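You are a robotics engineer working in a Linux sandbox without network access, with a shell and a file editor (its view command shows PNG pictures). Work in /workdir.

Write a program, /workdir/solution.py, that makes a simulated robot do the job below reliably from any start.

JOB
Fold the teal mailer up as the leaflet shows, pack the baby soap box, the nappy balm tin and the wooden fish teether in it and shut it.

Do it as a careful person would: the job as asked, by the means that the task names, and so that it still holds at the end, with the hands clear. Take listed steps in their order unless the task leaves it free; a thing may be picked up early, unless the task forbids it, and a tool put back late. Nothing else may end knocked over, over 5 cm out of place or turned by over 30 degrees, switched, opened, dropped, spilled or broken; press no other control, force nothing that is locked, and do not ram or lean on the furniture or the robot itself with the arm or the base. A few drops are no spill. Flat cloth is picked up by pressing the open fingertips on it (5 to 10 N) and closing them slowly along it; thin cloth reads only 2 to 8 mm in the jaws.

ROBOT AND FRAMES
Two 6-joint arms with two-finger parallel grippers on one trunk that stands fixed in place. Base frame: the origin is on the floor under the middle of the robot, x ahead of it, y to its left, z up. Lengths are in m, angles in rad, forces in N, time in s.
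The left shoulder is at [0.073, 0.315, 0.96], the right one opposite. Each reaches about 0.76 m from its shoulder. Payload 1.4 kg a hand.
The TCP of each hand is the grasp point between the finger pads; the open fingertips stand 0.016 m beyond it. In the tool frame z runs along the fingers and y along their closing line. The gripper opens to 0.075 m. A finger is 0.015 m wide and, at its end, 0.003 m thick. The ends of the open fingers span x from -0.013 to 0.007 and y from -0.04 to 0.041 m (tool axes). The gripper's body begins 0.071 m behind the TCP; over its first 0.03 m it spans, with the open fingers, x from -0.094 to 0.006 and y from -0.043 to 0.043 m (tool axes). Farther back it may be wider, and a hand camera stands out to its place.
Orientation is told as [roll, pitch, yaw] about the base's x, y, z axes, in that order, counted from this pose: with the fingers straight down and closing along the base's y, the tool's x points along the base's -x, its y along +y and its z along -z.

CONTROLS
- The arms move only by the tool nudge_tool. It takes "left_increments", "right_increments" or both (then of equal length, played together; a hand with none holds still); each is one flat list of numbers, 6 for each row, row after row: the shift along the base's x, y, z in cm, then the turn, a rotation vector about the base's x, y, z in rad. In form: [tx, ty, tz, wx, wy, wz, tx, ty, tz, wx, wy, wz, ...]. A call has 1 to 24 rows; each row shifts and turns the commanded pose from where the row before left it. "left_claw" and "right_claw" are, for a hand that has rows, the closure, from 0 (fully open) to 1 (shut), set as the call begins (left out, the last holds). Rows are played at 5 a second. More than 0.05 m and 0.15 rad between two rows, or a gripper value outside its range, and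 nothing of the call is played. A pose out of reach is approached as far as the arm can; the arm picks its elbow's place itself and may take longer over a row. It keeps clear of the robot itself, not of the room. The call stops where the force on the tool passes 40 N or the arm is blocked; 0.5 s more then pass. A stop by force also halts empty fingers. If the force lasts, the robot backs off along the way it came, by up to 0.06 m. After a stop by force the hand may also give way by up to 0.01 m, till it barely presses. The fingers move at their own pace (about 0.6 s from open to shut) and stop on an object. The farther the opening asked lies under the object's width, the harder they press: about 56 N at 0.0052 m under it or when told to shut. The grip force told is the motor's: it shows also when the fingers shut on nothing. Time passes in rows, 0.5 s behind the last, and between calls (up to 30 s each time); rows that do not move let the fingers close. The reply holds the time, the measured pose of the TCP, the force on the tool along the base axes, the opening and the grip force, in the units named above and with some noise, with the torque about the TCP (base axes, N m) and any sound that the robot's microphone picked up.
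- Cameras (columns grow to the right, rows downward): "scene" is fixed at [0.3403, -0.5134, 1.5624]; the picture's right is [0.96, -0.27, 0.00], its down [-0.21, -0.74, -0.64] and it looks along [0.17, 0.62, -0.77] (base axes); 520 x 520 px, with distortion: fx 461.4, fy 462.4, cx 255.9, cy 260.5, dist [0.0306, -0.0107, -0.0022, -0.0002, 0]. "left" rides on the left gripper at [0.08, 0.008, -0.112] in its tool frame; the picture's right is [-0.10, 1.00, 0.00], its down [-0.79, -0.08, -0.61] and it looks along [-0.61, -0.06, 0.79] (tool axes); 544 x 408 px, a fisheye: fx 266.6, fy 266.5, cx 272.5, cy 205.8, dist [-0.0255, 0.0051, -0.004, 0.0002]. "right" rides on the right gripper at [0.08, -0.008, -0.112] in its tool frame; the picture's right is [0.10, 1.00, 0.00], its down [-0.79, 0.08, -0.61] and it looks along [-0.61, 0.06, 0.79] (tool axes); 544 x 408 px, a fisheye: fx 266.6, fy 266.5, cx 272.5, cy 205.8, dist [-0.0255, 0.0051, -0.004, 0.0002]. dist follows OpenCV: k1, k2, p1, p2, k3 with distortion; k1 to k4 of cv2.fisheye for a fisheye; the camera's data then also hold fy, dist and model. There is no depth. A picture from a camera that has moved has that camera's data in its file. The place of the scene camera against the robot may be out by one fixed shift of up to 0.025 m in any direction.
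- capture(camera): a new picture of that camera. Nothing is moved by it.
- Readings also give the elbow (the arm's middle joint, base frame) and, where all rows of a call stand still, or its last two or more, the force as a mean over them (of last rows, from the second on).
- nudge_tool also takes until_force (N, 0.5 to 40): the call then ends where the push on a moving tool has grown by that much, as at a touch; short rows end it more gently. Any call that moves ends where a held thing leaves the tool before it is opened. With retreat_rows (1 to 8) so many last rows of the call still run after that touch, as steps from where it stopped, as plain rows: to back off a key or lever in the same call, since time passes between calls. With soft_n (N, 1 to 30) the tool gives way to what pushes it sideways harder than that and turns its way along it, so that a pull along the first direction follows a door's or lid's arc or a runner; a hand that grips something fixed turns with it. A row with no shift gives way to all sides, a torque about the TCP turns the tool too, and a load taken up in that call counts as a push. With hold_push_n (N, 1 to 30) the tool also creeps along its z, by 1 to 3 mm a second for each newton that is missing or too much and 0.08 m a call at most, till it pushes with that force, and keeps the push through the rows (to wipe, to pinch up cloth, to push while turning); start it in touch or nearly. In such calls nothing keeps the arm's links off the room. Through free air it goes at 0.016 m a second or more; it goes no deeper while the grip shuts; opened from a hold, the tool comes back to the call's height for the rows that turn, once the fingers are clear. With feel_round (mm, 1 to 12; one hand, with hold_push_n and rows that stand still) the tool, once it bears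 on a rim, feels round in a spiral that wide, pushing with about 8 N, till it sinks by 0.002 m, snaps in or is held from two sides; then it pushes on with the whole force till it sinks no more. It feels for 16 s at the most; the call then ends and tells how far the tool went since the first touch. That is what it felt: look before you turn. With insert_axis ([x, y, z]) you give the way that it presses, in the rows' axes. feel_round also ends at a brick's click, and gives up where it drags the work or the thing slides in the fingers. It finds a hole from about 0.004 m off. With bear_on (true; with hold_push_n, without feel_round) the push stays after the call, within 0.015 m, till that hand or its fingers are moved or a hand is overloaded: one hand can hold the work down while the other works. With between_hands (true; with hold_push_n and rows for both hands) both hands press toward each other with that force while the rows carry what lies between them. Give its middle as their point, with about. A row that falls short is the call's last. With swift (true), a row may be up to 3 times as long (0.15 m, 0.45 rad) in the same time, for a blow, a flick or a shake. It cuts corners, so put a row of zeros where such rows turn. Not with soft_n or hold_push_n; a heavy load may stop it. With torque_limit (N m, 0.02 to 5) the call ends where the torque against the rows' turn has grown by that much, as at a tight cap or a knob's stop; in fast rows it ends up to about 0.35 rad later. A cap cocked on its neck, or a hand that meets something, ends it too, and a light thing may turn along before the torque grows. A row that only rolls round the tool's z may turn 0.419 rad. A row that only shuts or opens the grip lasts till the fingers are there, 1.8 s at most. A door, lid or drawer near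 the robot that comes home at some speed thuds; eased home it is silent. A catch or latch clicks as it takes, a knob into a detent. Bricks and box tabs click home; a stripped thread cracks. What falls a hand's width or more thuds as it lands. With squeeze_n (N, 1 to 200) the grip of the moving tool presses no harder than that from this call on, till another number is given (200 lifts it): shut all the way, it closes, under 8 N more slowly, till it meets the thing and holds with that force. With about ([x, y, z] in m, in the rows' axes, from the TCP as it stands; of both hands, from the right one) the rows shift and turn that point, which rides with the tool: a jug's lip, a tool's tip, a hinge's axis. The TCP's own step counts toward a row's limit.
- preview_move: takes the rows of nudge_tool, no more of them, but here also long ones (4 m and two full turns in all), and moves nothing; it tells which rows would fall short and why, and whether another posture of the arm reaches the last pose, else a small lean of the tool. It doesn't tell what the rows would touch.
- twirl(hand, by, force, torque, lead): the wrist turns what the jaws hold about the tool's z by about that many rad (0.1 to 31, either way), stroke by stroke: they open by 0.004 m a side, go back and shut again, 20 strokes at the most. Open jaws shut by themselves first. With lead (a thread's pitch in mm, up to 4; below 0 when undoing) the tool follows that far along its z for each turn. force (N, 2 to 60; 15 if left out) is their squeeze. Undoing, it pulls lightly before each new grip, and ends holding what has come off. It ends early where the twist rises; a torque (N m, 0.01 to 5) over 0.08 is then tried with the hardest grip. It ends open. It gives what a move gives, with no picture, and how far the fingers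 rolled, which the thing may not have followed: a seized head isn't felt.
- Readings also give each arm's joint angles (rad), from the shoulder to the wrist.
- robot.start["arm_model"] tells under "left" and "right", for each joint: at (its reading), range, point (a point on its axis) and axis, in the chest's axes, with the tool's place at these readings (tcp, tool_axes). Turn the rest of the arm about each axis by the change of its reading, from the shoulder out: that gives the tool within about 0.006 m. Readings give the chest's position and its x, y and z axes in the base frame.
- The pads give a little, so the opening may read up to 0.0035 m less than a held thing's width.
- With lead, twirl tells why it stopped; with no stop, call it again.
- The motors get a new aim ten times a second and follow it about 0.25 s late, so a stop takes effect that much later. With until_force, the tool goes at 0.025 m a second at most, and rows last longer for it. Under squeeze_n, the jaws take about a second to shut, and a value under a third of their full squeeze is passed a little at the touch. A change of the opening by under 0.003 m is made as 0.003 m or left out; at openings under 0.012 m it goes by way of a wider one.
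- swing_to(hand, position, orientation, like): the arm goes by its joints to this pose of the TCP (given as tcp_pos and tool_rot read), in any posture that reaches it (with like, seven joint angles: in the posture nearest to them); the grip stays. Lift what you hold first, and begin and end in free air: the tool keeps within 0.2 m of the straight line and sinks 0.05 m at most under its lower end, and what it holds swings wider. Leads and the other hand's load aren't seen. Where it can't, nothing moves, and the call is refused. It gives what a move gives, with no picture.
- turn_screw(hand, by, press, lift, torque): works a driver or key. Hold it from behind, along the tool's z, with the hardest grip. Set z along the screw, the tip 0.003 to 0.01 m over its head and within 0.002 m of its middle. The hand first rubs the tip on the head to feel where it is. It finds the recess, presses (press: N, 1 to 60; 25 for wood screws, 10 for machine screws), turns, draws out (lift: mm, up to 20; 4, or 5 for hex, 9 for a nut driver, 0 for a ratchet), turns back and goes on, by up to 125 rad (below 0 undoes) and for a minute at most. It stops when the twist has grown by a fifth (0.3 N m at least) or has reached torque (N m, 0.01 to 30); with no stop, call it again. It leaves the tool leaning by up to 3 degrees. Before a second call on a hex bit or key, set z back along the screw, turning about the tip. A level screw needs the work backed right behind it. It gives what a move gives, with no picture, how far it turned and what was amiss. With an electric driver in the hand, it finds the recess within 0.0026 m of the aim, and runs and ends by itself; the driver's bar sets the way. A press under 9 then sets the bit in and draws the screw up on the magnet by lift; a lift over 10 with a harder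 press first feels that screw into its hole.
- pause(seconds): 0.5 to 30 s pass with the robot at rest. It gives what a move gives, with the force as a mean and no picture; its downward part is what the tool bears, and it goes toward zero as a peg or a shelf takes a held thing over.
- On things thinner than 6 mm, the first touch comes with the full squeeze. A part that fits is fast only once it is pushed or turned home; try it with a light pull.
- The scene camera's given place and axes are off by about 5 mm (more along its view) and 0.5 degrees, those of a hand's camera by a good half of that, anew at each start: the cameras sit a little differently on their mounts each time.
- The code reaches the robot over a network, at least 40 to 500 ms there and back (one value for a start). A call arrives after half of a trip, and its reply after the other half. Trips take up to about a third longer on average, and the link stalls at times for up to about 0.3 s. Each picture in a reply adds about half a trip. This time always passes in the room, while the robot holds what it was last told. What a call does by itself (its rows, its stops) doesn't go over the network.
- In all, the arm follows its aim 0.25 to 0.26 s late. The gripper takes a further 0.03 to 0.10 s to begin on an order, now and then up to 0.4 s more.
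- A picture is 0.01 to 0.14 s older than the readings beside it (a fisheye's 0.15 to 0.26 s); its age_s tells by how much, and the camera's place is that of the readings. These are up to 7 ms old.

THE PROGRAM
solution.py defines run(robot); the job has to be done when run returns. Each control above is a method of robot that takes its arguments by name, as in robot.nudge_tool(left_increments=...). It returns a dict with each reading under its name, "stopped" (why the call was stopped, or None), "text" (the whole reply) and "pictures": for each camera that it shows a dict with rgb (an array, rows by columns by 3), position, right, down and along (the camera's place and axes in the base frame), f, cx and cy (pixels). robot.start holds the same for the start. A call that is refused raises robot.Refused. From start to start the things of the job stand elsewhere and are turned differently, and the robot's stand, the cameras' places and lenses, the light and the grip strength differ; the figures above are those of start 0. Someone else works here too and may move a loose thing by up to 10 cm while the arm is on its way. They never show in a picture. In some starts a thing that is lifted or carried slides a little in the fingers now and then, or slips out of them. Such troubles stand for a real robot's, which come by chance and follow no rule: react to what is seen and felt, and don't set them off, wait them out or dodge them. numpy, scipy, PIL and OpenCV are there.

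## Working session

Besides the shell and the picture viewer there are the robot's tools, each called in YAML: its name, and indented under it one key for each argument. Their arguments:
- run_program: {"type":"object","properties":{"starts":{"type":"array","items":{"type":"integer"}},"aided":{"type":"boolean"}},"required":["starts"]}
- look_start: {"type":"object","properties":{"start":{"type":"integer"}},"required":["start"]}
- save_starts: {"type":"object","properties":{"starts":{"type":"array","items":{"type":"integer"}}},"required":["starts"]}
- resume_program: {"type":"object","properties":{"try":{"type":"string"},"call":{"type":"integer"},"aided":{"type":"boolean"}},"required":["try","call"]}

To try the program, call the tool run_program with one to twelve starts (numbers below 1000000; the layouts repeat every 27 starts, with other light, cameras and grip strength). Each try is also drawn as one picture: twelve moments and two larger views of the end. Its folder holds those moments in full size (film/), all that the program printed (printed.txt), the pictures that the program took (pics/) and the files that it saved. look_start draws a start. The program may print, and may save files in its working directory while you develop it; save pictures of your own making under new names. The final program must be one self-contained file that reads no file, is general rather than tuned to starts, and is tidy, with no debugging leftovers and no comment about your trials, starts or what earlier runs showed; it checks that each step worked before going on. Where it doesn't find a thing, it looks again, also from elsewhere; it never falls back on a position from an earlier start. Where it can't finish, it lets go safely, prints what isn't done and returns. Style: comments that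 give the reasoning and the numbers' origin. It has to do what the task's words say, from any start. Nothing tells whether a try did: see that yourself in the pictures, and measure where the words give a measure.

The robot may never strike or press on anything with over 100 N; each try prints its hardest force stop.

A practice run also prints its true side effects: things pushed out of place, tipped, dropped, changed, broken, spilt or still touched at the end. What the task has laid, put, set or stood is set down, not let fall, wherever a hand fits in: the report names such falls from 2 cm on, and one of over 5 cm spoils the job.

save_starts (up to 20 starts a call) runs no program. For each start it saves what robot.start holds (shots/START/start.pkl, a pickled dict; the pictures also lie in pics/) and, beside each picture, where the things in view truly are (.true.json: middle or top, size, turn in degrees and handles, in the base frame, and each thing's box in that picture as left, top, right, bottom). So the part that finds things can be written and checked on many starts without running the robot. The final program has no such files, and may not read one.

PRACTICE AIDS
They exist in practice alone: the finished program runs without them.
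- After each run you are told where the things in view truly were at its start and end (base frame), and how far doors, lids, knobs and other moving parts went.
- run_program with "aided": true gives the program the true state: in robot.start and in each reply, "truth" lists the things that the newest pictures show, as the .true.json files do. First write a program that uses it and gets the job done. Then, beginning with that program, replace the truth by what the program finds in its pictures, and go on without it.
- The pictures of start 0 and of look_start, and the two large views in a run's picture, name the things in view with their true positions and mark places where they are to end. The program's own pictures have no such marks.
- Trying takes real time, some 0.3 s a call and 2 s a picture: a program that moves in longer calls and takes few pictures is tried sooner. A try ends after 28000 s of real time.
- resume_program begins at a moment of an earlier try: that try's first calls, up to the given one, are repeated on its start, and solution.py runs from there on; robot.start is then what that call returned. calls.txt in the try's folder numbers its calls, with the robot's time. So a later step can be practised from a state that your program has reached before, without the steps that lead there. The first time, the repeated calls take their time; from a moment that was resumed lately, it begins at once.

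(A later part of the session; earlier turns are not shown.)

```bash
cd /workdir && cat src/p6_fold.py src/p7_pack.py
```

```text
# ----------------------------------------------------------------------------------- folding
# A crease springs back by 13 degrees and by two fifths of the rest, so each is folded far beyond
# its place, or else held there by the next panel.

OVERVIEW = pose((160, -50, 180), -90, 5)  # sees the whole mailer, from beside the raised lid
WORKPLACE = on_table(410, 0, -90)  # for the mailer, once its walls stand
BY_THE_WING = pose((180, 110, 100), -90, 10, 10)


def look(rig, hand, spreads, M=OVERVIEW, slide=8, guesses=({},)):
    """Measure the mailer's place and the creases named in `spreads` from the pose M.

    `guesses` are the states that it may be in, each as the angles that differ from those known.
    """
    if M is not None:
        hand.fly(M)
    view = rig.view(hand)
    fit = max((measure(view, rig.box, {**rig.angles, **guess}, spreads, slide) for guess in guesses),
              key=lambda fit: fit.score)
    if not fit.good(0.5):
        raise Failed('the mailer does not look as it should')
    rig.box, rig.angles = fit.box, fit.angles
    return fit


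def by_wing(angle, radius, level, side):
    """Shut fingertips on a circle round the crease of the flat lid's wing."""
    return pose((92.3, 172, level) + ry(-angle) @ (radius, 0, 0), -90, 17, side)


def lift_wing(rig):
    """Raise a lid wing, which is short enough to be rubbed up, as a handle for the back wall."""
    hand = rig.right
    look(rig, hand, {'wing right': 10})
    rig.left.press_on(pose((-10, 165, 4), -20, 40), 20)
    # Pressed against the cut edge, 49 mm from the crease, the fingertips take it up by friction.
    hand.fly(by_wing(0, 58, 40, 12), jaws=0)
    level = hand.touch(by_wing(0, 58, 0, 12), 3)[2, 3]
    hand.move((by_wing(0, 47, level, 12), (-3, 0, -3)), step=3)
    edge = hand.tip()[0] - 92.3
    hand.move((by_wing(0, edge, level, 12), (-10, 0, -2)))
    hand.move(*[(by_wing(a, edge, level, 12), ry(-a) @ (-10, 0, 0)) for a in range(7, 43, 7)], step=3)
    hand.move(by_wing(42, edge + 10, level, 12), by_wing(42, edge + 14, level + 20, 12), step=6)
    # That leaves a gap under it, for a leaning hand to go in and sweep it over.
    hand.travel(by_wing(30, 70, 0, 45))
    level = hand.touch(by_wing(0, 57, 0, 45), 2)[2, 3]
    hand.move((by_wing(0, 44, level, 45), (0, 0, -1)), step=4)
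    hand.move(*[by_wing(a, r, level, 45) for a, r in ((15, 41), (30, 39), (50, 37), (98, 36))], step=5)
    hand.move(*[by_wing(a, r, level, 45) for a, r in ((70, 36), (40, 38), (35, 70))], step=8)
    rig.angles['wing right'] = 48
    look(rig, hand, {'wing right': 20}, BY_THE_WING)
    if rig.angles['wing right'] < 30:
        raise Failed('the lid wing has not come up')


def on_wing(back, lid, wing, lean, out=0):
    """A fork on the wing, its tips 20 mm from the crease; `lean` swings the hand in its plane."""
    grip = pose((124.3 + out, 168, 0), -90, lean, 90)
    return panel('wing right', back, lid, wing) @ backed(grip, -12)


# Back wall, lid, wing and lean on the way over: the lid trails, as its crease bends under the pull.
OVER_THE_BACK = [(18, -3, 44, 17), (38, -12, 40, 14), (58, -24, 34, 5), (80, -35, 26, -8),
                 (100, -42, 16, -18), (120, -47, 6, -24), (140, -52, -4, -28),
                 (155, -58, -12, -28), (168, -66, -16, -28), (176, -72, -16, -28)]


def raise_back(rig):
    """Pull the lid by its wing right over the floor, which leaves the back wall standing."""
    hand = rig.right
    rig.left.press_on(pose((20, -38, 4), 0, 15, -45), 22)
    look(rig, hand, {'wing right': 8, **dict.fromkeys(rig.angles, 8)}, BY_THE_WING, slide=4)
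    back, lid, wing = [rig.angles.get(name, 0) for name in ('back', 'lid', 'wing right')]
    keys = [key for key in OVER_THE_BACK if key[0] > back + 10]
    hand.fly(on_wing(back, lid, wing, keys[0][3], 45), jaws=20)
    hand.move(on_wing(back, lid, wing, keys[0][3]), step=6)
    hand.pinch('lid wing')
    push, aside = FREE, 0
    for key in keys + keys[-1:]:
        rig.angles.update(back=max(back, key[0] / 2), lid=key[1] / 2)  # if it were let go here
        push = hand.follow(shift(on_wing(*key), aside, 0, 0), push * (0, 1, 1), most=24)
        # Along the crease the hand gives way, or it would drag the blank from under the other.
        aside += 0.25 * hand.force()[0] * (abs(hand.force()[0]) > 3)
        if not hand.holds_card():
            raise Failed('the lid wing slipped out of the fingers')
    hand.move((shift(on_wing(150, -58, -10, -26), aside, 0, 0), push / 3),
              shift(on_wing(120, -44, 5, -22), aside, 0, 0), on_wing(100, -36, 25, -14),
              on_wing(90, -33, 45, -5))
    hand.withdraw(25, 45)
    rig.angles.update({'back': 85, 'lid': -25, 'wing right': 10,
                       'back ear right': -40, 'back ear left': -40})
    look(rig, hand, {'back': 10, 'lid': 10, 'wing right': 15, 'back ear right': 20, 'back ear left': 20})
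    if rig.angles['back'] < 74:
        raise Failed('the back wall does not stand')


def on_front(front, height=36):
    """A fork on the front wall, `height` from its crease, leaning out to the hand's own side."""
    return panel('front', front) @ pose((45, -54 - height, 0), 0, 30, -90)


def tipped(angle, v):
    """The mailer tipped backwards over the line at v on the table."""
    return about((0, v, 0), rx(-angle))


def lift_front(rig, hand, tipper):
    """Tip the mailer by its lid, take the front wall as it comes off the table, and stand it up."""
    front = rig.angles['front']
    hand.fly(pose((190, -30, 190), 0, 25, -20), jaws=64)
    on_lid = apply(panel('lid', rig.angles['back'], rig.angles['lid']), [(0, 190, 45), (0, 190, 3)])
    tipper.move(shift(tipper.goal(), 0, 0, 12))
    tipper.travel(pose((0, 10, 90), 0, 15, -45), pose(on_lid[0], 0, 15, -45))
    # The back ears stand out behind the wall, so the mailer rolls over a line 30 mm behind it.
    # Of the fingers' 55 degrees, about 15 go into the creases.
    tipper.move(*[pose(apply(tipped(a, 85), on_lid[1]), 0, 15 + a / 5.5, a / 2.2 - 45)
                  for a in range(0, 56, 11)], step=8)
    angles = {**rig.angles, 'back': rig.angles['back'] - 9, 'lid': rig.angles['lid'] - 5,
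              'back ear right': -25, 'back ear left': -25}
    view, spreads = rig.view(hand), {'back': 5, 'lid': 5, 'back ear right': 10, 'back ear left': 10}
    fit = max((Fit(view, shift(rig.box @ tipped(a, 85), slid, 0, 0), angles, spreads, 1e-3, (8, 3))
               for a in (30, 38, 46) for slid in (0, 12)), key=lambda fit: fit.score)
    if not fit.good(0.6):
        raise Failed('the mailer is not tipped as it should be')
    mailer = inverse(rig.box) @ fit.error @ fit.box
    hand.travel(mailer @ on_front(front, 92))
    hand.move(mailer @ on_front(front, 33))
    hand.pinch('front wall')
    tipper.move(backed(tipper.goal(), 50), step=12)
    tipper.travel(pose((200, 30, 200), -20, 20, -20))
    rig.box, rig.angles = WORKPLACE, {**angles, 'front': 60, 'back': 79, 'lid': -28}
    hand.move(*[shift(tipped(tilt, 54) @ on_front(max(front, angle)), 0, 0, z) for tilt, angle, z in
                ((45, 0, 25), (35, 25, 20), (22, 55, 12), (8, 80, 8), (0, 90, 12))])


def raise_front(rig):
    """Fold the front wall beyond upright, and go on holding it."""
    hand = rig.right
    look(rig, hand, {'front': 10, 'back': 5, 'lid': 5})
    if rig.angles['front'] < 45:
        lift_front(rig, hand, rig.left)
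    else:
        hold_front(rig, hand)
    height = hand.touch(on_front(90), 8)[2, 3] - HALF
    hand.move((on_front(105, height), (0, 2, -8)), (on_front(118, height), (0, 4, -8)), step=6)
    hand.move((on_front(90, height), (0, 0, -10)))
    rig.angles['front'] = 89
    look(rig, rig.left, {'front': 5, 'back': 8, 'lid': 8, 'wing right': 8, 'back ear right': 15,
                         'back ear left': 15}, slide=12)
    if not hand.holds_card() or rig.angles['front'] < 75:
        raise Failed('the front wall does not stand')


def astray(rig):
    return norm((rig.box - WORKPLACE)[:3, 3]) > 30 or abs(wrap(yaw_of(rig.box) + 90)) > 12


def hold_front(rig, hand):
    """Take the front wall and press it down, so that the other hand can work on the far side."""
    if hand.holds_card():
        return
    other = rig.other(hand)
    if other.holds_card():
        other.withdraw(24, 50)
    other.rest()
    look(rig, hand, {'front': 5, 'back': 5, 'lid': 5})
    hand.fly(on_front(rig.angles['front'], 95), jaws=30)
    hand.move(on_front(rig.angles['front']))
    hand.pinch('front wall')
    if astray(rig):  # the next move then takes the mailer along
        rig.box = WORKPLACE
        hand.move(shift(on_front(89), 0, 0, 3), step=6)
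    hand.touch(on_front(89), 10)
    rig.angles['front'] = 89


def bring_back(rig, hand):
    """Slide a mailer that has strayed to where it is in reach, unless the lid bars the way."""
    if astray(rig) and rig.angles['lid'] < 8 and not rig.other(hand).holds_card():
        hold_front(rig, hand)
        hand.withdraw(24, 50)
        look(rig, hand, {'lid': 5}, slide=12)


def by_front_ear(angle, out=36, up=22):
    """Shut fingertips behind the front ear, `out` from its crease and `up` from the floor."""
    point = apply(panel('front ear right', 90, angle), (99.8 + out, -54 - up, -4))
    return pose(point, -90, np.interp(angle, [0, 165], [25, -5]), 45)


def by_back_ear(angle, back, up=24):
    """The same for the back ear; the hand leans more and more to stay clear of the lid."""
    point = apply(panel('back ear right', back, angle), (133.8, 54 + up, -4))
    turns = [0, 45, 90, 135, 165]
    return pose(point, -90, np.interp(angle, turns, [0, 10, 25, 40, 45]),
                np.interp(angle, turns, [48, 46, 40, 25, 20]))


def set_up_back(hand):
    """Push the back wall upright by its lid, whose weight would otherwise draw it down again."""
    def behind_lid(back, lid):
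        return pose(apply(panel('lid', back, lid), (88, 140, -8)), -90, 0, 70)

    hand.move(pose((145, 100, 45), -90, 0, 60), behind_lid(70, -40), step=15)
    hand.move(behind_lid(80, -25), behind_lid(93, 0), step=6)  # at 93 the ear meets the floor
    hand.move(behind_lid(80, -25), behind_lid(72, -35), step=4)
    hand.move(pose((155, 105, 60), -90, 0, 60), step=15)


def fold_ears(rig, hand):
    """Sweep each ear flat against its wall, from where it springs back to a right angle."""
    side = hand.side
    hold_front(rig, rig.other(hand))
    look(rig, hand, {'front': 3, 'back': 5, 'lid': 5, 'back ear' + side: 15})
    back = max(80, rig.angles['back'])
    hand.fly(shift(by_front_ear(-25), 20, 0, 70), jaws=0)
    hand.move(by_front_ear(-25), step=15)
    hand.move(*map(by_front_ear, np.linspace(0, 172, 9)))
    hand.move(*map(by_front_ear, (130, 100, 75)), shift(by_front_ear(70), 20, 0, 60), step=15)
    behind = by_back_ear(-45, back, 26)
    hand.travel(pose((180, 40, 80), -90, 5, 45), shift(behind, 40, 15, 30))
    hand.move(behind, step=15)
    hand.move(*[by_back_ear(a, min(88, back + 4)) for a in np.linspace(-25, 172, 11)],
              (by_back_ear(172, min(88, back + 4)), (0, 2 * (back > 86), 0)))
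    hand.move(*[by_back_ear(a, back) for a in (130, 100, 70)], step=15)
    if back < 86:  # no side wall holds it yet, so the sweep has pushed it over a little
        hand.move(pose((135, 45, 40), -90, 0, 60), step=15)
        set_up_back(hand)
    # An ear that the hand has brushed outwards would stop the side wall from rising.
    hand.move(pose((160, 10, 55), -90, 10, 45), by_front_ear(30, 28, 32), step=15)
    hand.move(by_front_ear(80, 28, 32), by_front_ear(115, 28, 32))
    hand.move(by_front_ear(70, 28, 32), pose((160, -30, 70), -90, 10, 40))
    rig.angles.update({'front ear' + side: 86, 'back ear' + side: 84})
    look(rig, hand, {'front': 3, 'back': 5, 'lid': 5, 'front ear' + side: 10, 'back ear' + side: 10},
         pose((170, -20, 110), -90, 10, 20))
    if min(rig.angles['front ear' + side], rig.angles['back ear' + side]) < 60:
        raise Failed('a%s ear has not stayed folded' % side)


# A rolled side wall's outer, top and inner crease: sprung open, stuck on its tabs, and locked.
SPRUNG, STUCK, LOCKED = (52, 50, 55), (90, 70, 107), (90, 90, 90)


def side_wall(side, outer, top, inner):
    return {'outer' + side: outer, 'top' + side: top, 'inner' + side: inner}


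def by_inner_wall(outer, top, inner, side, jaws=0, out=38):
    """The inboard fingertip on the inner wall's back, `out` from its crease."""
    point = apply(panel('inner right', outer, top, inner), (168.1 + out, -10, -3))
    R = attitude(-90, 15, side)
    return at(point + R[:, 1] * np.sign(R[0, 1]) * jaws / 2, R)


def raise_side(rig, hand):
    """Lift the side wall, stand it against the ears and bend its upper half in over them."""
    holder, side = rig.other(hand), hand.side
    held = at(holder.tip(), holder.goal()[:3, :3])

    def rolled(angle, press):
        return about((105, 0, 0), ry(angle)) @ held, (0, 0, -press)

    # Rolling the mailer by 8 degrees, which leaves no fold, lifts this side's end off the table.
    hand.fly(pose((250, -10, 70), -90, 10, 45), jaws=0)
    hand.move(pose((242, -10, 7), -90, 10, 45))
    holder.move(rolled(4, 10), rolled(8, 10))
    hand.move(pose((208, -10, 7), -90, 10, 45), pose((208, -10, 17), -90, 10, 45))
    holder.move(rolled(4, 10), rolled(0, 18))
    rig.box = shift(rig.box, *holder.axes() @ ((holder.tip() - held[:3, 3]) * (1, 1, 0)))
    hand.move(by_inner_wall(25, 0, 0, 45), by_inner_wall(40, 0, 0, 40))
    # The inboard finger folds, and the outboard one keeps the outer wall from bulging.
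    hand.move(by_inner_wall(55, 0, 0, 30, 44), jaws=44, step=7)
    hand.move(by_inner_wall(75, 0, 0, 25, 44), by_inner_wall(92, 0, 0, 20, 44))
    rig.angles.update({**side_wall(side, 87, 7, 6), 'front ear' + side: 89, 'back ear' + side: 89})
    look(rig, hand, {'front': 3, 'back': 3, 'lid': 3, 'outer' + side: 5}, None, slide=5)
    if rig.angles['outer' + side] < 75:
        raise Failed('the%s side wall has not come up' % side)
    hand.move(by_inner_wall(92, 0, 0, 20, 22, 32), jaws=22, step=3)
    hand.move(*[by_inner_wall(*key, 22, 30) for key in
                ((90, 25, 10, 15), (90, 45, 22, 8), (90, 58, 33, 0))], step=6)
    rig.angles.update(side_wall(side, *SPRUNG))
    # As they open, the inboard finger pulls the wall upright and the outboard one gets past it.
    hand.move(over_side(50, 66, 68), jaws=68, step=2)
    hand.move(over_side(52, 47, 68), step=6)


def over_side(u, z, jaws, side=0):
    """The fingers astride the side wall, with the inboard fingertip at u and z."""
    R = attitude(-90, 18, side)
    return at((u, -10, z) + R[:, 1] * np.sign(R[0, 1]) * jaws / 2, R)


def gather_side(hand):
    """Get the fingers round a side wall that has been rolled before and has sprung open."""
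    def by_outer_wall(outer, side, jaws):
        R = attitude(-90, 15, side)
        point = apply(panel('outer right', outer), (141, -10, -2))
        return at(point - R[:, 1] * np.sign(R[0, 1]) * jaws / 2, R)

    hand.fly(backed(by_outer_wall(35, 50, 75), 70), jaws=75)
    hand.move(*[by_outer_wall(*key, 75) for key in ((35, 50), (55, 48), (72, 40), (88, 25))])
    hand.move(by_outer_wall(88, 12, 58), jaws=58, step=5)


def roll_side(rig, hand):
    """Roll the side wall over the ears and squeeze it shut, so that its tabs click home."""
    side = hand.side
    hold_front(rig, rig.other(hand))
    if rig.angles.get('inner' + side, 0) < 20:
        rig.heard = ''
        raise_side(rig, hand)
    else:
        if rig.angles['back'] < 84:  # its ear then stands too high for the top strip
            hand.fly(pose((210, 100, 70), -90, 0, 60), jaws=0)
            set_up_back(hand)
            hand.move(pose((210, 90, 80), -90, 0, 55), step=20)
        gather_side(hand)
    # Only a push close to the narrow top strip folds it far enough to press the tabs down later.
    for key in ((64, 55, 48, 12), (80, 62, 31, 25), (88, 65, 20, 38)):
        hand.move(over_side(*key), jaws=key[2], step=4)
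    hand.move((over_side(88, 60, 20, 38), (-1, 0, -10)), (over_side(88, 56, 20, 38), (-1, 0, -20)), step=4)
    hand.move(over_side(80, 56, 31, 22), jaws=31, step=4)
    hand.move((over_side(79, 37, 31), (0, 0, -4)), (over_side(75, 14, 31), (0, 0, -2)), step=4)
    # The tabs ride up on the floor, and would jam under a grip above 25 mm or one that bears down.
    hand.move(over_side(82, 17, 23), jaws=23, step=3)
    hand.move(over_side(90, 20, 15), jaws=15, step=3)
    # The squeeze brings them over the slots, but they would skip back as it ends. Rocking makes
    # the pads slip, so that they walk down and drag the tabs in.
    hand.grip(0, squeeze_n=13)
    for _ in range(3):
        M = at(hand.tip(), hand.goal()[:3, :3])
        if 'click' not in rig.heard and M[2, 3] > 8:
            hand.move((M, (0, 0, -20)), (about(M[:3, 3], rx(18)) @ M, (0, 0, -22)), (M, (0, 0, -22)), step=5)
    hand.relax()
    u, v, _ = hand.tip()
    hand.grip(26, squeeze_n=200)
    hand.move(pose((u, v, 80), -90, 20), step=20)
    # Turned across the top strip, the fingertips are sure to bear on its inner edge.
    hand.move(pose((u - 1, -5, 75), -55, -2), jaws=0)
    M = hand.touch(pose((u - 1, -5, 63), -55, -2), 20)
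    if M[2, 3] > 57 and abs(hand.tip()[0] - M[0, 3]) < 6:  # else the wall has sprung open
        hand.move((M, (0, 0, -31)))
    hand.move(shift(M, 0, 0, 30))
    if 'click' not in rig.heard:
        look(rig, hand, {'back': 5, 'lid': 5, **side_wall(side, 4, 4, 4)}, slide=4,
             guesses=[side_wall(side, *state) for state in (SPRUNG, STUCK)])
        raise Failed('the%s side wall has not locked' % side)
    rig.angles.update(side_wall(side, *LOCKED), back=89)
    look(rig, hand, {'back': 5, 'lid': 5})


# ----------------------------------------------------------------------------------- packing

CARRY = 80  # fingertips' height over the table, with which a thing clears the 60 mm walls
FLOOR = 2 * HALF
UPRIGHT = {'back': 3, 'lid': 6}


def lies_inside(rig, thing):
    """Is the thing's middle within the walls, which stand 95 and 52 mm from the floor's?"""
    if thing.pose is None:
        return False
    return bool((np.abs((inverse(rig.box) @ thing.pose)[:2, 3]) < (80, 38)).all())


def free_end(rig, hand):
    """+1 for the hand's own end of the mailer, or -1 where a thing lies there already."""
    taken = [hand.to_own(thing.pose)[0, 3] for thing in rig.things if thing.packed]
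    return -1 if taken and taken[0] > 0 else 1


def spread_out(hand):
    """Open the fingers between the first two things, which makes room for the third."""
    M = pose((0, 3, CARRY), -90, PACK_LEAN)
    hand.move(M, step=20, jaws=8)
    hand.lower(FLOOR + 6)
    for jaws in (24, 40, 52, 60):
        hand.grip(jaws)
    hand.move(M, step=15, jaws=52)


def check_hold(rig):
    hand, thing, _ = rig.carried
    if abs(hand.opening() - thing.width) > 12:
        raise Failed('the %s has slipped out of the fingers' % thing.name)


def put_in(rig, hand, thing):
    """Carry the thing low to the mailer's side, lift it over the wall and set it down inside."""
    hand.rise(35)
    hand.fly(pose((190, -20, 35), -90, PACK_LEAN))
    check_hold(rig)
    held = hand.place() @ rig.carried[2]
    score, seen = thing.seek(rig.view(hand), held[:3, 3], 24)
    if score > 0.6:  # it may have slid along the pads
        slid = np.clip((inverse(hand.place()) @ seen - rig.carried[2])[:3, 3] @ (1, 0, 0), -20, 20)
        rig.carried = hand, thing, shift(rig.carried[2], slid, 0, 0)
    middle = hand.to_own(hand.aim @ rig.carried[2])[:3, 3] - hand.goal()[:3, 3]
    down = pose((thing.slot * free_end(rig, hand), 2, FLOOR) - middle, -90, PACK_LEAN)
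    hand.travel(shift(hand.goal(), -10, 0, CARRY - 35), shift(down, 0, 0, CARRY - down[2, 3]))
    check_hold(rig)
    hand.lower(down[2, 3])
    check_hold(rig)
    if hand.goal()[2, 3] > down[2, 3] + thing.HEIGHT + 8:
        raise Failed('the %s has met a wall' % thing.name)
    release(rig)
    hand.move(shift(hand.goal(), 0, 0, CARRY), step=15)


def pack(rig, thing):
    """Pick the thing up and put it in, unless it lies there, and see that it does."""
    for hand in rig.hands:
        if hand.holds_card():
            hand.withdraw(24, 50)
    find_things(rig)
    hand = hand_for(rig, thing.pose[:3, 3])
    rig.other(hand).rest()
    hand.rise(130)
    look(rig, hand, UPRIGHT)
    bring_back(rig, hand)
    if not lies_inside(rig, thing):
        hand = pick(rig, thing, [PACK_LEAN])
        if hand is None:
            make_room(rig, apply(rig.box, OUTLINE))
            hand = pick(rig, thing, [PACK_LEAN])
        if hand is None:
            raise Failed('the %s lies where it can not be taken' % thing.name)
        put_in(rig, hand, thing)
    view = look(rig, hand, UPRIGHT, pose((30, 0, 130), -90, 8)).view
    score, seen = thing.seek(view, thing.pose[:3, 3] + (0, 0, FLOOR), 30)
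    thing.pose = seen if score > 0.6 else None
    if not lies_inside(rig, thing):
        raise Failed('the %s is not to be seen in the mailer' % thing.name)
    thing.packed = True
    if sum(other.packed for other in rig.things) == 2:
        spread_out(hand)
```

```bash
cd /workdir && cat src/p2_arm.py src/p3_view.py src/p3b_things.py src/p3c_calibration.py; tail -22 src/p0_head.py | head -1; cat l.sh p.sh s.sh r.sh c.sh
```

```text
# ---------------------------------------------------------------------------------- the arms

JOINTS = [0, 1, 3, 4, 5, 6]  # the third of the seven readings belongs to no real joint
TIP = at((2, 0, 16.5))       # the fingertips' middle in the tool frame
# Newton metres for a radian between a joint's aim and its motor, and radians that a newton metre
# bends behind the motor: found by pushing on the table.
STIFFNESS = np.array([300, 400, 350, 16, 15, 11.0])
FLEX = np.array([0.001, 0.0011, 0.0011, 0.005, 0.005, 0.005])


class Arm:
    """Kinematics of one arm, from its joints to the fingertips, and the errors of its readings."""

    def __init__(self, start, name):
        model = start['arm_model'][name]
        chest = at(1000 * np.array(start['chest position']))
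        self.zero = np.array(model['at'])[JOINTS]
        self.limits = np.array(model['range'])[JOINTS]
        self.points = apply(chest, 1000 * np.array(model['point'])[JOINTS])
        self.axes = np.array(model['axis'], float)[JOINTS]
        self.axes /= np.linalg.norm(self.axes, axis=1, keepdims=True)
        tool = Rotation.from_matrix(np.array(model['tool_axes']).T).as_matrix()
        self.tool = chest @ at(1000 * np.array(model['tcp']), tool) @ TIP
        self.errors = USUAL_ERRORS.copy()
        # With all joints at zero the arm stands upright, which shows its link lengths.
        M, p, axes = self.forward(np.zeros(6))
        wrist, forearm = np.r_[p[5, 0], p[4, 1:]], p[3] - p[2]
        self.sense = np.sign(axes[0, 2])
        self.shoulder = np.array([p[1, 0] - p[0, 0], p[1, 2]])
        self.links = p[2, 2] - p[1, 2], np.hypot(forearm[0], forearm[2]), wrist[2] - p[3, 2]
        self.crank = np.arctan2(forearm[0], forearm[2])
        self.wrist = apply(inverse(M), wrist)

    def forward(self, q):
        """The fingertips' pose, and a point on each joint's axis with its direction."""
        R, p, points, axes = np.eye(3), np.zeros(3), [], []
        for point, axis, angle in zip(self.points, self.axes, q - self.zero):
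            points.append(R @ point + p)
            axes.append(R @ axis)
            R = R @ spin(axis, angle)
            p = points[-1] - R @ point
        return at(p, R) @ self.tool, np.array(points), np.array(axes)

    def solve(self, M):
        """Joints for the pose M, and the margin to the nearest limit (below 0: out of reach)."""
        upper, fore, last = self.links
        wrist = apply(M, self.wrist)
        out = wrist[:2] - self.points[0, :2]
        azimuth = np.arctan2(out[1], out[0])
        R = spin((0, 0, 1), -azimuth) @ M[:3, :3]
        z = R[:, 2]
        pitch = np.arctan2(z[0], z[2]) % (2 * np.pi)
        aim = np.array([norm(out) - last * np.sin(pitch), wrist[2] - last * np.cos(pitch)])
        aim -= self.shoulder
        bend = np.arccos(np.clip((aim @ aim - upper ** 2 - fore ** 2) / (2 * upper * fore), -1, 1))
        lift = np.arctan2(*aim) - np.arctan2(fore * np.sin(bend), upper + fore * np.cos(bend))
        elbow = bend - self.crank
        x = np.array([np.cos(pitch), 0, -np.sin(pitch)])
        roll = np.arctan2(np.cross(x, R[:, 0]) @ z, x @ R[:, 0])
        q = np.array([self.sense * azimuth, lift, elbow, pitch - lift - elbow,
                      np.arccos(np.clip(self.sense * z[1], -1, 1)), self.sense * roll])
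        slack = np.minimum(q - self.limits[:, 0], self.limits[:, 1] - q).min()
        return q, min(slack, (upper + fore - norm(aim)) / 125)

    def levers(self, q):
        """Metres that the fingertips move for a radian of each joint."""
        M, points, axes = self.forward(q)
        return np.cross(axes, M[:3, 3] - points) / 1000

    def weights(self, q):
        """Gravity's torque on each joint; rough masses will do, as the calibration scales it."""
        M, p, axes = self.forward(q)
        centres = np.array([(p[1] + p[2]) / 2, (p[2] + p[3]) / 2, p[4], p[5],
                            apply(M, (-46, 0, -100))])
        loads = np.outer([1.4, 1.0, 0.45, 0.4, 0.6], [0, 0, -0.0098])
        return np.array([axes[i] @ np.cross(centres - p[i], loads)[max(i - 1, 0):].sum(0)
                         for i in range(6)])

    def misreading(self, q):
        return self.errors[OFFSETS] + self.errors[BENDING] * self.weights(q)

    def stand(self):
        """How the arm's foot truly stands against its drawing."""
        return shift(about(self.points[0], from_vector([*self.errors[TILT], 0])), *self.errors[FOOT])

    def truly(self, q):
        """The fingertips' true pose when the joints read q."""
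        return self.stand() @ self.forward(q + self.misreading(q))[0]

    def camera(self):
        """The camera's true pose against its drawing."""
        return at(self.errors[LENS], from_vector(self.errors[GAZE]))


# An arm's errors: its camera's place (mm) and aim, its foot's place (mm) and tilt, each joint's
# zero, and its bending (rad for a newton metre); with their means and spreads on such arms.
LENS, GAZE, FOOT, TILT, OFFSETS, BENDING = np.split(np.arange(23), [3, 6, 9, 11, 17])
USUAL_ERRORS = np.r_[np.zeros(10), -0.015, 0, 0.008, -0.004, 0, 0, 0,
                     0, 0.0004, 0.0009, 0.0063, 0.009, 0]
ERROR_SPREAD = np.r_[[3] * 3, [0.005] * 3, 8, 5, 3, 0.005, 0.01, [0.012] * 3, [0.04] * 3,
                     1e-5, 0.0003, 0.0003, 0.001, 0.002, 1e-5]
# ------------------------------------------------------------------------------------ seeing

def block(xs, ys, zs):
    return np.array([(x, y, z) for x in xs for y in ys for z in zs], float)


def hand_parts(opening):
    """Convex parts of a hand in the fingertips' frame, after the sizes given for the gripper."""
    profile = [(3, 0), (-4, 0), (-44, -44), (-96, -70), (3, -40), (3, -80), (-96, -80)]
    parts = [np.array([(x, s * (opening / 2 + t), z) for x, z in profile for t in (0, 2 - 0.31 * z)])
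             for s in (1, -1)]
    parts.append(block((-96, 8), np.linspace(-52, 52, 7), (-76, -98, -120)))
    parts.append(block((-78, -14), (-32, 0, 32), (-110, -160, -210)))
    return parts


class View:
    """One picture with the camera's pose, its tealness, and where the robot is in the way."""

    def __init__(self, picture, pose):
        self.lens, self.pose, self.rgb = picture, pose, picture['rgb']
        soft = cv2.GaussianBlur(self.rgb.astype(np.float32), (0, 0), 0.7)
        # Green and blue over red, against the brightness: card reads about 0.5, in shadow too,
        # and wood, the things and the robot read 0 or less.
        self.teal = (soft[..., 1:].mean(-1) - soft[..., 0]) / (soft.mean(-1) + 12)
        self.clear = np.zeros(self.teal.shape, np.uint8)
        self.clear[3:-3, 3:-3] = 1
        if picture['model'] == 'fisheye':  # its picture ends in a circle
            rows, columns = np.indices(self.teal.shape)
            self.clear[np.hypot(columns - picture['cx'], rows - picture['cy']) > 262] = 0

    def project(self, points):
        x, y, z = np.moveaxis(apply(inverse(self.pose), points), -1, 0)
        lens, k = self.lens, self.lens['dist']
        if lens['model'] == 'fisheye':
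            r = np.hypot(x, y) + 1e-9
            t = np.minimum(np.arctan2(r, z), 1.5)
            scale = t * np.polyval([k[3], k[2], k[1], k[0], 1], t * t) / r
        else:
            z = np.maximum(z, 1)
            scale = np.polyval([k[1], k[0], 1], np.minimum((x * x + y * y) / (z * z), 1)) / z
        return np.stack([lens['f'] * x * scale + lens['cx'], lens['fy'] * y * scale + lens['cy']], -1)

    def hide(self, part):
        if apply(inverse(self.pose), part)[:, 2].max() > 20:
            hull = cv2.convexHull(np.int32(np.clip(self.project(part), -2000, 2000)))
            cv2.fillConvexPoly(self.clear, hull, 0)
            cv2.polylines(self.clear, [hull], True, 0, 7)

    @staticmethod
    def sample(image, pixels):
        pixels = np.float32(pixels)
        return cv2.remap(image, pixels[..., 0], pixels[..., 1], cv2.INTER_LINEAR)

    def rectify(self, image, plane, size, step):
        """`image` seen square on to the plane z = 0 of a frame, rows along its y."""
        u, v = np.meshgrid(*[(np.arange(n) - (n - 1) / 2) * step for n in size])
        return self.sample(image, self.project(apply(plane, np.stack([u, v, 0 * u], -1))))


class Fit:
    """The folded mailer laid over one picture by its edges, where teal ends.

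    The unknowns are the mailer's place on the table, a small error of the camera's pose, and the
    creases named in `spreads`; each is tied to its first guess by its spread.
    """

    def __init__(self, view, box, angles, spreads, slide, camera=(1.5, 0.35)):
        self.view, self.guess, self.hinges = view, (box, angles), list(spreads)
        self.spread = np.r_[slide, slide, slide / 2.5, [camera[0]] * 3, [camera[1]] * 3,
                            list(spreads.values())]
        self.adopt(np.zeros(len(self.spread)))
        for doubt in (1, 0.8, 0.6, 0.4, 0.25, 0.15, 0.08, 0.04, 0.02):
            self.improve(doubt)
        self.faults = self.stray_pixels(self.angles) / 25 + (~self.matched).sum()
        self.score = 0.3 * self.matched.sum() - self.faults

    def adopt(self, x):
        self.x, (box, angles) = x, self.guess
        self.box = shift(box @ at(R=rz(x[2])), x[0], x[1], 0)
        self.angles = {**angles, **{h: angles.get(h, 0) + d for h, d in zip(self.hinges, x[9:])}}
        # Moving the mailer about the camera is the same as moving the camera the other way.
        self.error = shift(about(self.view.pose[:3, 3], from_vector(np.radians(x[6:9]))), *x[3:6])

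    def frames(self, angles):
        return np.array([self.error @ self.box @ M for M in panel_frames(angles).values()])

    def edges(self, frames):
        """The edge samples that the camera should see, with their pixels and outward normals."""
        view, eye, M = self.view, self.view.pose[:3, 3], frames[EDGE_PANEL]
        points = np.einsum('nij,nj->ni', M[:, :3, :3], EDGE_POINT) + M[:, :3, 3]
        out, face = np.einsum('nij,nj->ni', M[:, :3, :3], EDGE_OUT), M[:, :3, 2]
        sight = points - eye
        range_ = np.linalg.norm(sight, axis=1)
        sight /= range_[:, None]
        facing = (face * sight).sum(1)
        across = np.cross(np.cross(face, out), sight)
        across /= np.linalg.norm(across, axis=1, keepdims=True) + 1e-9
        across *= np.sign((across * out).sum(1))[:, None]
        # A cut edge is brown, so teal ends at the near face; a crease is teal all round.
        points += HALF * np.where(EDGE_CUT[:, None], -np.sign(facing)[:, None] * face, across)
        pixel = range_ / view.lens['f']
        seen = crosses(frames, eye, points, EDGE_PANEL) > 1 - 4 / range_
        alone = np.isinf(crosses(frames, eye, points + across * (2 + 3 * pixel)[:, None]))
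        brown = EDGE_CUT & (-(out * sight).sum(1) * 2 * HALF > 1.5 * pixel)
        brown &= crosses(frames, eye, points + 3 * out, EDGE_PANEL) > 1 + 4 / range_
        pixels = view.project(points)
        free = view.sample(view.clear, pixels[None])[0] > 0
        use = np.flatnonzero(seen & (alone | brown) & free & (np.abs(facing) > 0.07))
        points, pixels = points[use], pixels[use]
        slope = np.stack([view.project(points + e) - pixels for e in np.eye(3)], -1)
        along = np.einsum('nij,nj->ni', slope, np.cross(face, out)[use])
        normals = along[:, ::-1] * [1, -1] / (np.linalg.norm(along, axis=1, keepdims=True) + 1e-9)
        gain = np.einsum('ni,nij->nj', normals, slope)
        sign = np.sign((gain * across[use]).sum(1))[:, None]
        return EDGE_PANEL[use], points, pixels, normals * sign, gain * sign

    def improve(self, doubt):
        frames = self.frames(self.angles)
        self.panels, points, pixels, normals, gain = self.edges(frames)
        self.matched, self.doubt = np.zeros(len(points), bool), np.diag(self.spread ** 2)
        if len(points) < 5:
            return

        def swing(axis, point):
            return np.radians((gain * np.cross(axis, points - point)).sum(1))

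        columns = [gain[:, 0], gain[:, 1], swing((0, 0, 1), self.box[:3, 3]), *gain.T]
        columns += [swing(axis, self.view.pose[:3, 3]) for axis in np.eye(3)]
        for hinge in self.hinges:
            M, (_, point, axis, _, _) = frames[NAMES.index(hinge)], PANELS[hinge]
            columns.append(swing(M[:3, :3] @ axis, apply(M, point)) * carried_by(hinge)[self.panels])
        J = np.array(columns).T

        # Seek each edge along its normal, as far as the doubt that is left could have moved it.
        reach = np.clip(doubt * np.linalg.norm(J * self.spread, axis=1), 1.5, 25)
        steps = np.arange(-int(2 * reach.max()) - 2, int(2 * reach.max()) + 2.1, 0.5)
        line = pixels[:, None] + steps[:, None] * normals[:, None]
        teal, clear = self.view.sample(self.view.teal, line), self.view.sample(self.view.clear, line)
        teal = np.clip(teal, -0.1, 0.5)
        drop = (teal[:, :-6] - teal[:, 6:]) * (teal[:, :-6] > 0.15) * clear[:, :-6] * clear[:, 6:]
        steps = steps[3:-3]
        best = np.argmax(drop * np.exp(-0.5 * (steps / reach[:, None]) ** 2), 1)
        near = drop * (np.abs(steps - steps[best, None]) <= 2)
        found = near.max(1) > 0.15
        miss = (near ** 2 @ steps) / ((near ** 2).sum(1) + 1e-9)

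        # Neighbouring samples err together, so four of them count as one with a pixel's error.
        left, prior = miss, np.diag(self.spread ** -2.0)
        for width in (1, 0.6, 0.4):
            weight = found / (1 + (left / (1 + width * reach)) ** 2) ** 2 / (4 + reach ** 2)
            inform = J.T @ (J * weight[:, None]) + prior
            step = np.linalg.solve(inform, J.T @ (weight * miss) - prior @ self.x)
            left = miss - J @ step
        self.adopt(self.x + step)
        self.matched = found & (np.abs(left) < 1.5)
        self.doubt, self.pixels = np.linalg.inv(inform), pixels

    def stray_pixels(self, angles):
        """How many pixels are teal without card to explain them, or the other way round."""
        M = self.frames(angles)[EDGE_PANEL]
        pixels = self.view.project(np.einsum('nij,nj->ni', M[:, :3, :3], EDGE_POINT) + M[:, :3, 3])
        card = np.zeros_like(self.view.clear)
        for k in range(len(NAMES)):
            cv2.fillPoly(card, [np.int32(16 * np.clip(pixels[EDGE_PANEL == k], -2000, 2000))], 1, shift=4)
        wrong = (card ^ (self.view.teal > 0.12)) & self.view.clear
        return int(cv2.morphologyEx(wrong, cv2.MORPH_OPEN, np.ones((4, 4), np.uint8)).sum())

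    def good(self, share):
        return self.matched.sum() >= max(40, share * len(self.matched))

    def support(self, name):
        """How many edge samples that turn with this crease were found, and how many were due."""
        mine = carried_by(name)[self.panels]
        return int(self.matched[mine].sum()), int(mine.sum())


def likely_places(view, box, angles):
    """Where else the mailer may stand: the places at which most of its faces fall on teal."""
    frames = np.array(list(panel_frames(angles).values()))[EDGE_PANEL[::2]]
    inside = (EDGE_POINT - 5 * EDGE_OUT)[::2]
    points = np.einsum('nij,nj->ni', frames[:, :3, :3], inside) + frames[:, :3, 3]
    vote = np.float32(np.where(view.teal > 0.15, 1, -2) * (view.clear > 0))
    moves = block(range(-120, 121, 10), range(-120, 121, 10), [0])
    best = []
    for turn in range(-40, 41, 8):
        M = box @ at(R=rz(turn))
        scores = view.sample(vote, view.project(apply(M, points) + moves[:, None])).sum(1)
        best.append((scores.max(), shift(M, *moves[scores.argmax()])))
    return [M for _, M in sorted(best, key=lambda hit: -hit[0])[:3]]


def measure(view, box, angles, spreads, slide):
    """The best fit from several first guesses, since one fit finds only edges that are near."""
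    def better(fit, others):
        other = max(others, key=lambda other: other.score)
        return other if other.score > fit.score + 9 and other.faults < fit.faults - 6 else fit

    def refolds(fit, hinge):
        found, due = fit.support(hinge)
        if spreads[hinge] <= 4 or (due - found <= max(5, due / 4) and due >= 8):
            return []
        # Only the lid and the back ears get bent backwards, and no crease rests much beyond square.
        lowest = -45 if hinge.startswith(('lid', 'back ear')) else -9
        fits = [Fit(view, fit.box, {**fit.angles, hinge: guess}, spreads, slide)
                for guess in range(lowest, 100, 18)]
        return [other for other in fits if lowest - 12 < other.angles[hinge] < 105]

    def refolded(fit, rounds=3):
        if not rounds or fit.faults <= 12:
            return fit
        best = better(fit, [fit] + [other for hinge in spreads for other in refolds(fit, hinge)])
        return fit if best is fit else refolded(best, rounds - 1)

    first = Fit(view, box, angles, spreads, slide)
    fit = refolded(first)
    if not (first.good(0.7) or fit.good(0.8)):
        moved = max((Fit(view, M, angles, spreads, 8) for M in likely_places(view, box, angles)),
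                    key=lambda other: other.score)
        fit = better(fit, [refolded(moved)])
    return fit


def find_blank(view):
    """The flat blank's rough pose: its shape is slid and turned over the rectified table."""
    step, half = 6.0, 47  # the blank reaches 250 mm from its middle
    centre, size = (480, 50), (2 * half + 121,) * 2
    plane = at((*centre, TABLE + 2 * HALF))
    teal = view.rectify(view.teal, plane, size, step)
    vote = np.where(teal > 0.15, 1, -1) * (view.rectify(view.clear, plane, size, step) > 0)
    best = (-np.inf,)
    for yaw in range(0, 360, 4):
        shape = np.zeros((2 * half + 1,) * 2, np.uint8)
        for panel in PANELS.values():
            corners = (panel[3] - MIDDLE[:2]) @ rz(yaw)[:2, :2].T / step + half
            cv2.fillPoly(shape, [np.int32(corners * 16)], 1, shift=4)
        template = 2.0 * shape - cv2.dilate(shape, np.ones((9, 9), np.uint8))
        scores = cv2.matchTemplate(np.float32(vote), np.float32(template), cv2.TM_CCORR)
        _, score, _, corner = cv2.minMaxLoc(scores)
        if score > best[0]:
            middle = centre + (np.array(corner) + half - (size[0] - 1) / 2) * step
            best = score, on_table(*middle, yaw) @ inverse(at(MIDDLE))
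    return best[1]


class Thing:
    """A thing to pack: its outline about its middle, long side along x, and where it lies."""

    HEIGHT = 18.5

    def __init__(self, name, half, tint, width, waist, slot):
        self.name, self.slot = name, slot
        self.width, self.waist = width, waist  # how wide it is where it is gripped, and that x
        self.outline = np.array(half + [(x, -y) for x, y in half[::-1]], float)
        self.tint = np.array(tint, np.float32)  # how it stands out from wood, in Lab
        self.round = len(half) > 10
        self.pose, self.packed = None, False

    def stencils(self, yaw, drop, step):
        """Its edges by doubled direction, and its face against a ring round it.

        `drop` is how far its foot seems shifted from its top, which shows one side wall.
        """
        half = int(62 / step)
        corners = self.outline @ rz(yaw)[:2, :2].T
        edges = np.zeros((2 * half + 1,) * 2 + (2,), np.float32)
        for a, b in zip(corners, np.roll(corners, -1, 0)):
            out = np.array([b[1] - a[1], a[0] - b[0]]) / norm(b - a)
            line = a + (b - a) * np.linspace(0, 1, int(2 * norm(b - a) / step) + 2)[:, None]
            doubled = np.array([out[0] ** 2 - out[1] ** 2, 2 * out[0] * out[1]])
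            walled = out @ drop > 3
            for moved, weight in ((drop, 0.4 * walled), (0, 1 - 0.3 * walled)):
                x, y = np.int32(np.round((line + moved) / step + half)).clip(0, 2 * half).T
                np.add.at(edges, (y, x), doubled * weight * norm(b - a) / len(line))
        face = np.zeros(edges.shape[:2], np.uint8)
        cv2.fillPoly(face, [np.int32((corners / step + half) * 16)], 1, shift=4)
        ring = cv2.dilate(face, np.ones((2 * int(14 / step) + 1,) * 2, np.uint8)) - face
        return edges / np.linalg.norm(edges, axis=2).sum(), face / face.sum(), ring / ring.sum()

    def match(self, view, centre, radius, step, yaws):
        """The best score, up to 1.5, and pose for its top face within `radius` of `centre`."""
        n = 2 * (int(radius / step) + int(62 / step)) + 1
        rgb, teal, clear = (view.rectify(image, at(centre), (n, n), step)
                            for image in (view.rgb, view.teal, view.clear))
        lab = np.float32(cv2.cvtColor(rgb, cv2.COLOR_RGB2LAB))
        soft = cv2.GaussianBlur(lab * np.float32([0.5, 1.5, 1.5]), (0, 0), 0.8)
        gy, gx = np.gradient(soft, axis=(0, 1))
        xx, xy, yy = [(a * b).sum(-1) * (clear > 0) for a, b in ((gx, gx), (gx, gy), (gy, gy))]
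        grain = np.dstack([xx - yy, 2 * xy]) / (xx + yy + 6 * step)[..., None]
        grain = np.float32(np.dstack([grain, teal > 0.1]))  # a teal face counts against it
        tint = lab @ self.tint
        bare = (teal < 0.1) & (clear > 0)
        tint = np.float32(np.where(bare, tint, np.median(tint[bare]) if bare.any() else 0))
        eye = view.pose[:3, 3] - centre
        drop = eye[:2] * self.HEIGHT / (eye[2] + self.HEIGHT)
        best = (-np.inf, None)
        for yaw in yaws[:1] if self.round else yaws:
            edges, face, ring = self.stencils(yaw, drop, step)
            stands_out = cv2.matchTemplate(tint, np.float32(face - ring), cv2.TM_CCORR)
            scores = cv2.matchTemplate(grain, np.float32(np.dstack([edges, -face])), cv2.TM_CCORR)
            _, score, _, corner = cv2.minMaxLoc(scores + 0.5 * np.tanh(stands_out / 8))
            if score > best[0]:
                offset = (np.array(corner) - int(radius / step)) * step
                best = score, at((*(centre[:2] + offset), centre[2] - self.HEIGHT), rz(yaw))
        return best

    def seek(self, view, near, radius):
        """Its score and pose, sought on the level of the point `near`: roughly, then finely."""
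        top = np.array([0, 0, self.HEIGHT])
        _, rough = self.match(view, near + top, radius, 3.0, np.arange(0, 360, 8))
        return self.match(view, rough[:3, 3] + top, 14, 1.0, yaw_of(rough) + np.arange(-8, 9, 2))


def things_to_pack():
    """The first two go to the mailer's ends, `slot` from its middle, and the last between them."""
    disc = [(25 * np.cos(a), 25 * np.sin(a)) for a in np.radians(np.arange(7.5, 180, 15))]
    fish = [(44, 2), (25, 21), (20, 23), (14, 22), (-22.5, 6), (-40, 17.5), (-44, 15)]
    return [Thing('baby soap box', [(37.5, 24), (-37.5, 24)], (0, -0.3, 0.7), 48, 0, 42),
            Thing('nappy balm tin', disc, (0.05, 0.8, -0.5), 48, 0, 42),
            Thing('wooden fish teether', fish, (0.08, -0.3, 0.8), 44, 15, 0)]


class Calibration:
    """A Kalman filter over both arms' errors and the flat blank's place (x, y, yaw)."""

    UNMODELLED = np.diag([0.3] * 3 + [0.06] * 3) ** 2  # mm and degrees that the model leaves over

    def __init__(self, hands):
        self.hands, self.blank = hands, None
        self.spread = np.r_[ERROR_SPREAD, ERROR_SPREAD, 100, 100, 30]
        self.doubt = np.diag(self.spread ** 2)

    def forget_blank(self):
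        self.doubt[-3:] = self.doubt[:, -3:] = 0
        self.doubt[-3:, -3:] = np.diag(self.spread[-3:] ** 2)

    def adopt(self, x):
        self.hands[0].arm.errors, self.hands[1].arm.errors = np.split(x[:-3], 2)
        self.blank = on_table(*x[-3:])

    def learn(self, hand, fit):
        """Take in one picture; refuse it if the blank can't be where it was thought to be."""
        seen, q = inverse(fit.error @ fit.box) @ fit.view.pose, hand.joints()

        def miss(x):
            self.adopt(x)
            A, B = self.blank @ seen, hand.arm.truly(q) @ hand.mount @ hand.arm.camera()
            return np.r_[(B - A)[:3, 3], np.degrees(turn_between(A, B))]

        blank = fit.box if self.blank is None else self.blank
        x = prior = np.r_[self.hands[0].arm.errors, self.hands[1].arm.errors, blank[:2, 3],
                          yaw_of(blank)]
        for _ in range(3):
            now, steps = miss(x), 1e-3 * self.spread
            H = np.array([miss(x + step) - now for step in np.diag(steps)]).T / steps
            expected = H @ self.doubt @ H.T + fit.doubt[3:9, 3:9] / 3 + self.UNMODELLED
            gain = self.doubt @ H.T @ np.linalg.inv(expected)
            news = now + H @ (prior - x)
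            x = prior - gain @ news
        self.surprise = news @ np.linalg.solve(expected, news)  # about 6 by chance
        self.adopt(x if self.surprise < 60 else prior)
        if self.surprise < 60:
            self.doubt = self.doubt - gain @ expected @ gain.T
        return self.surprise < 60

    def sight(self, hand, view):
        """Find the flat blank in a picture and learn from it."""
        fit = None if self.blank is None else Fit(view, self.blank, {}, {}, 1e-3, (12, 2.5))
        if fit is None or not fit.good(0.75):
            fit = Fit(view, find_blank(view), {}, {}, 1e-3, (12, 2.5))
        if not fit.good(0.75):
            return False
        if self.learn(hand, fit):
            return True
        self.forget_blank()
        return self.learn(hand, fit)



#!/bin/bash
# l.sh [n lines] [run]: tail of the newest run's logs
r=${2:-$(ls runs | sort -n | tail -1 | cut -d_ -f1)}
for d in runs/${r}_*; do echo "--- $d"; grep -v "^ *File\|Traceback\|^    [a-z~^]" $d/log.txt | tail -${1:-25} | cut -c1-${3:-190}; done
#!/bin/bash
# p.sh RUN: retries and results
for d in runs/$1_*; do echo "--- $d"; grep "PRINT\|look FAILED\|^   !" $d/log.txt | grep -v "heard: a click$\|held thing left the tool; the commanded pose is now the measured one$" | cut -c1-170; done
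#!/bin/bash
# s.sh run: one line a roll attempt
for d in runs/$1_*; do echo "--- $d"; grep "roll_side:\|raise_side:\|gather_side\|click\|touch [a-z]* .\(9\|10\)[0-9]\.[0-9]* *-\?[0-9.]* *[56]\|PRINT roll\|==== roll" $d/log.txt | python3 -c "
import sys,re
out=''
for l in sys.stdin:
    m=re.search(r'(\w+):(\d+) . \[ *(\S+) +(\S+) +(\S+)\] lag \[.*? (\S+)\] F \[.*?(\S+)\] op (\S+)',l)
    if m: out+=' %s,%s/%s%s'%(m[3],m[5],round(float(m[8])),'F'+m[7] if abs(int(m[7]))>5 else '') if int(m[5])<70 and int(m[3])<110 else ''
    elif 'click' in l: out+=' CLICK'
    elif 'touch' in l: out+=' T'+l.split(']')[0].split()[-1]
    elif 'PRINT' in l: out+=' FAIL\n'
    else: out+='\n'+l.split()[1][10]+':'
print(out.strip())
"; done
#!/bin/bash
# r.sh run [from to]: roll trace
grep "_side:\|_side \|click\|touch\|PRINT\|stopped" runs/$1/log.txt | sed 's/[a-z]*_side//; s/ [bf]e[lr]=[-0-9]*//g; s/  */ /g; s/lag //; s/back=[0-9]*//; s/?//g; s/stopped in row.*left the tool.*/slip/' | cut -c1-150 | sed -n "${2:-1},${3:-99}p"
#!/bin/bash
# c.sh run_start [n]: closing trace
sed -n '/==== fold_tuck/,$p' runs/$1/log.txt | grep -v "^ *File\|Traceback\|^    [a-z~^]\|let_go\|relax\|lower_lid:\|fold_tuck:\|pinch_tuck:" | sed 's/  */ /g; s/?//g; s/ w[lr]=8[4-9]//g; s/lag //; s/stopped in row.*left the tool.*/slip/' | cut -c1-150 | head -${2:-50}
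```

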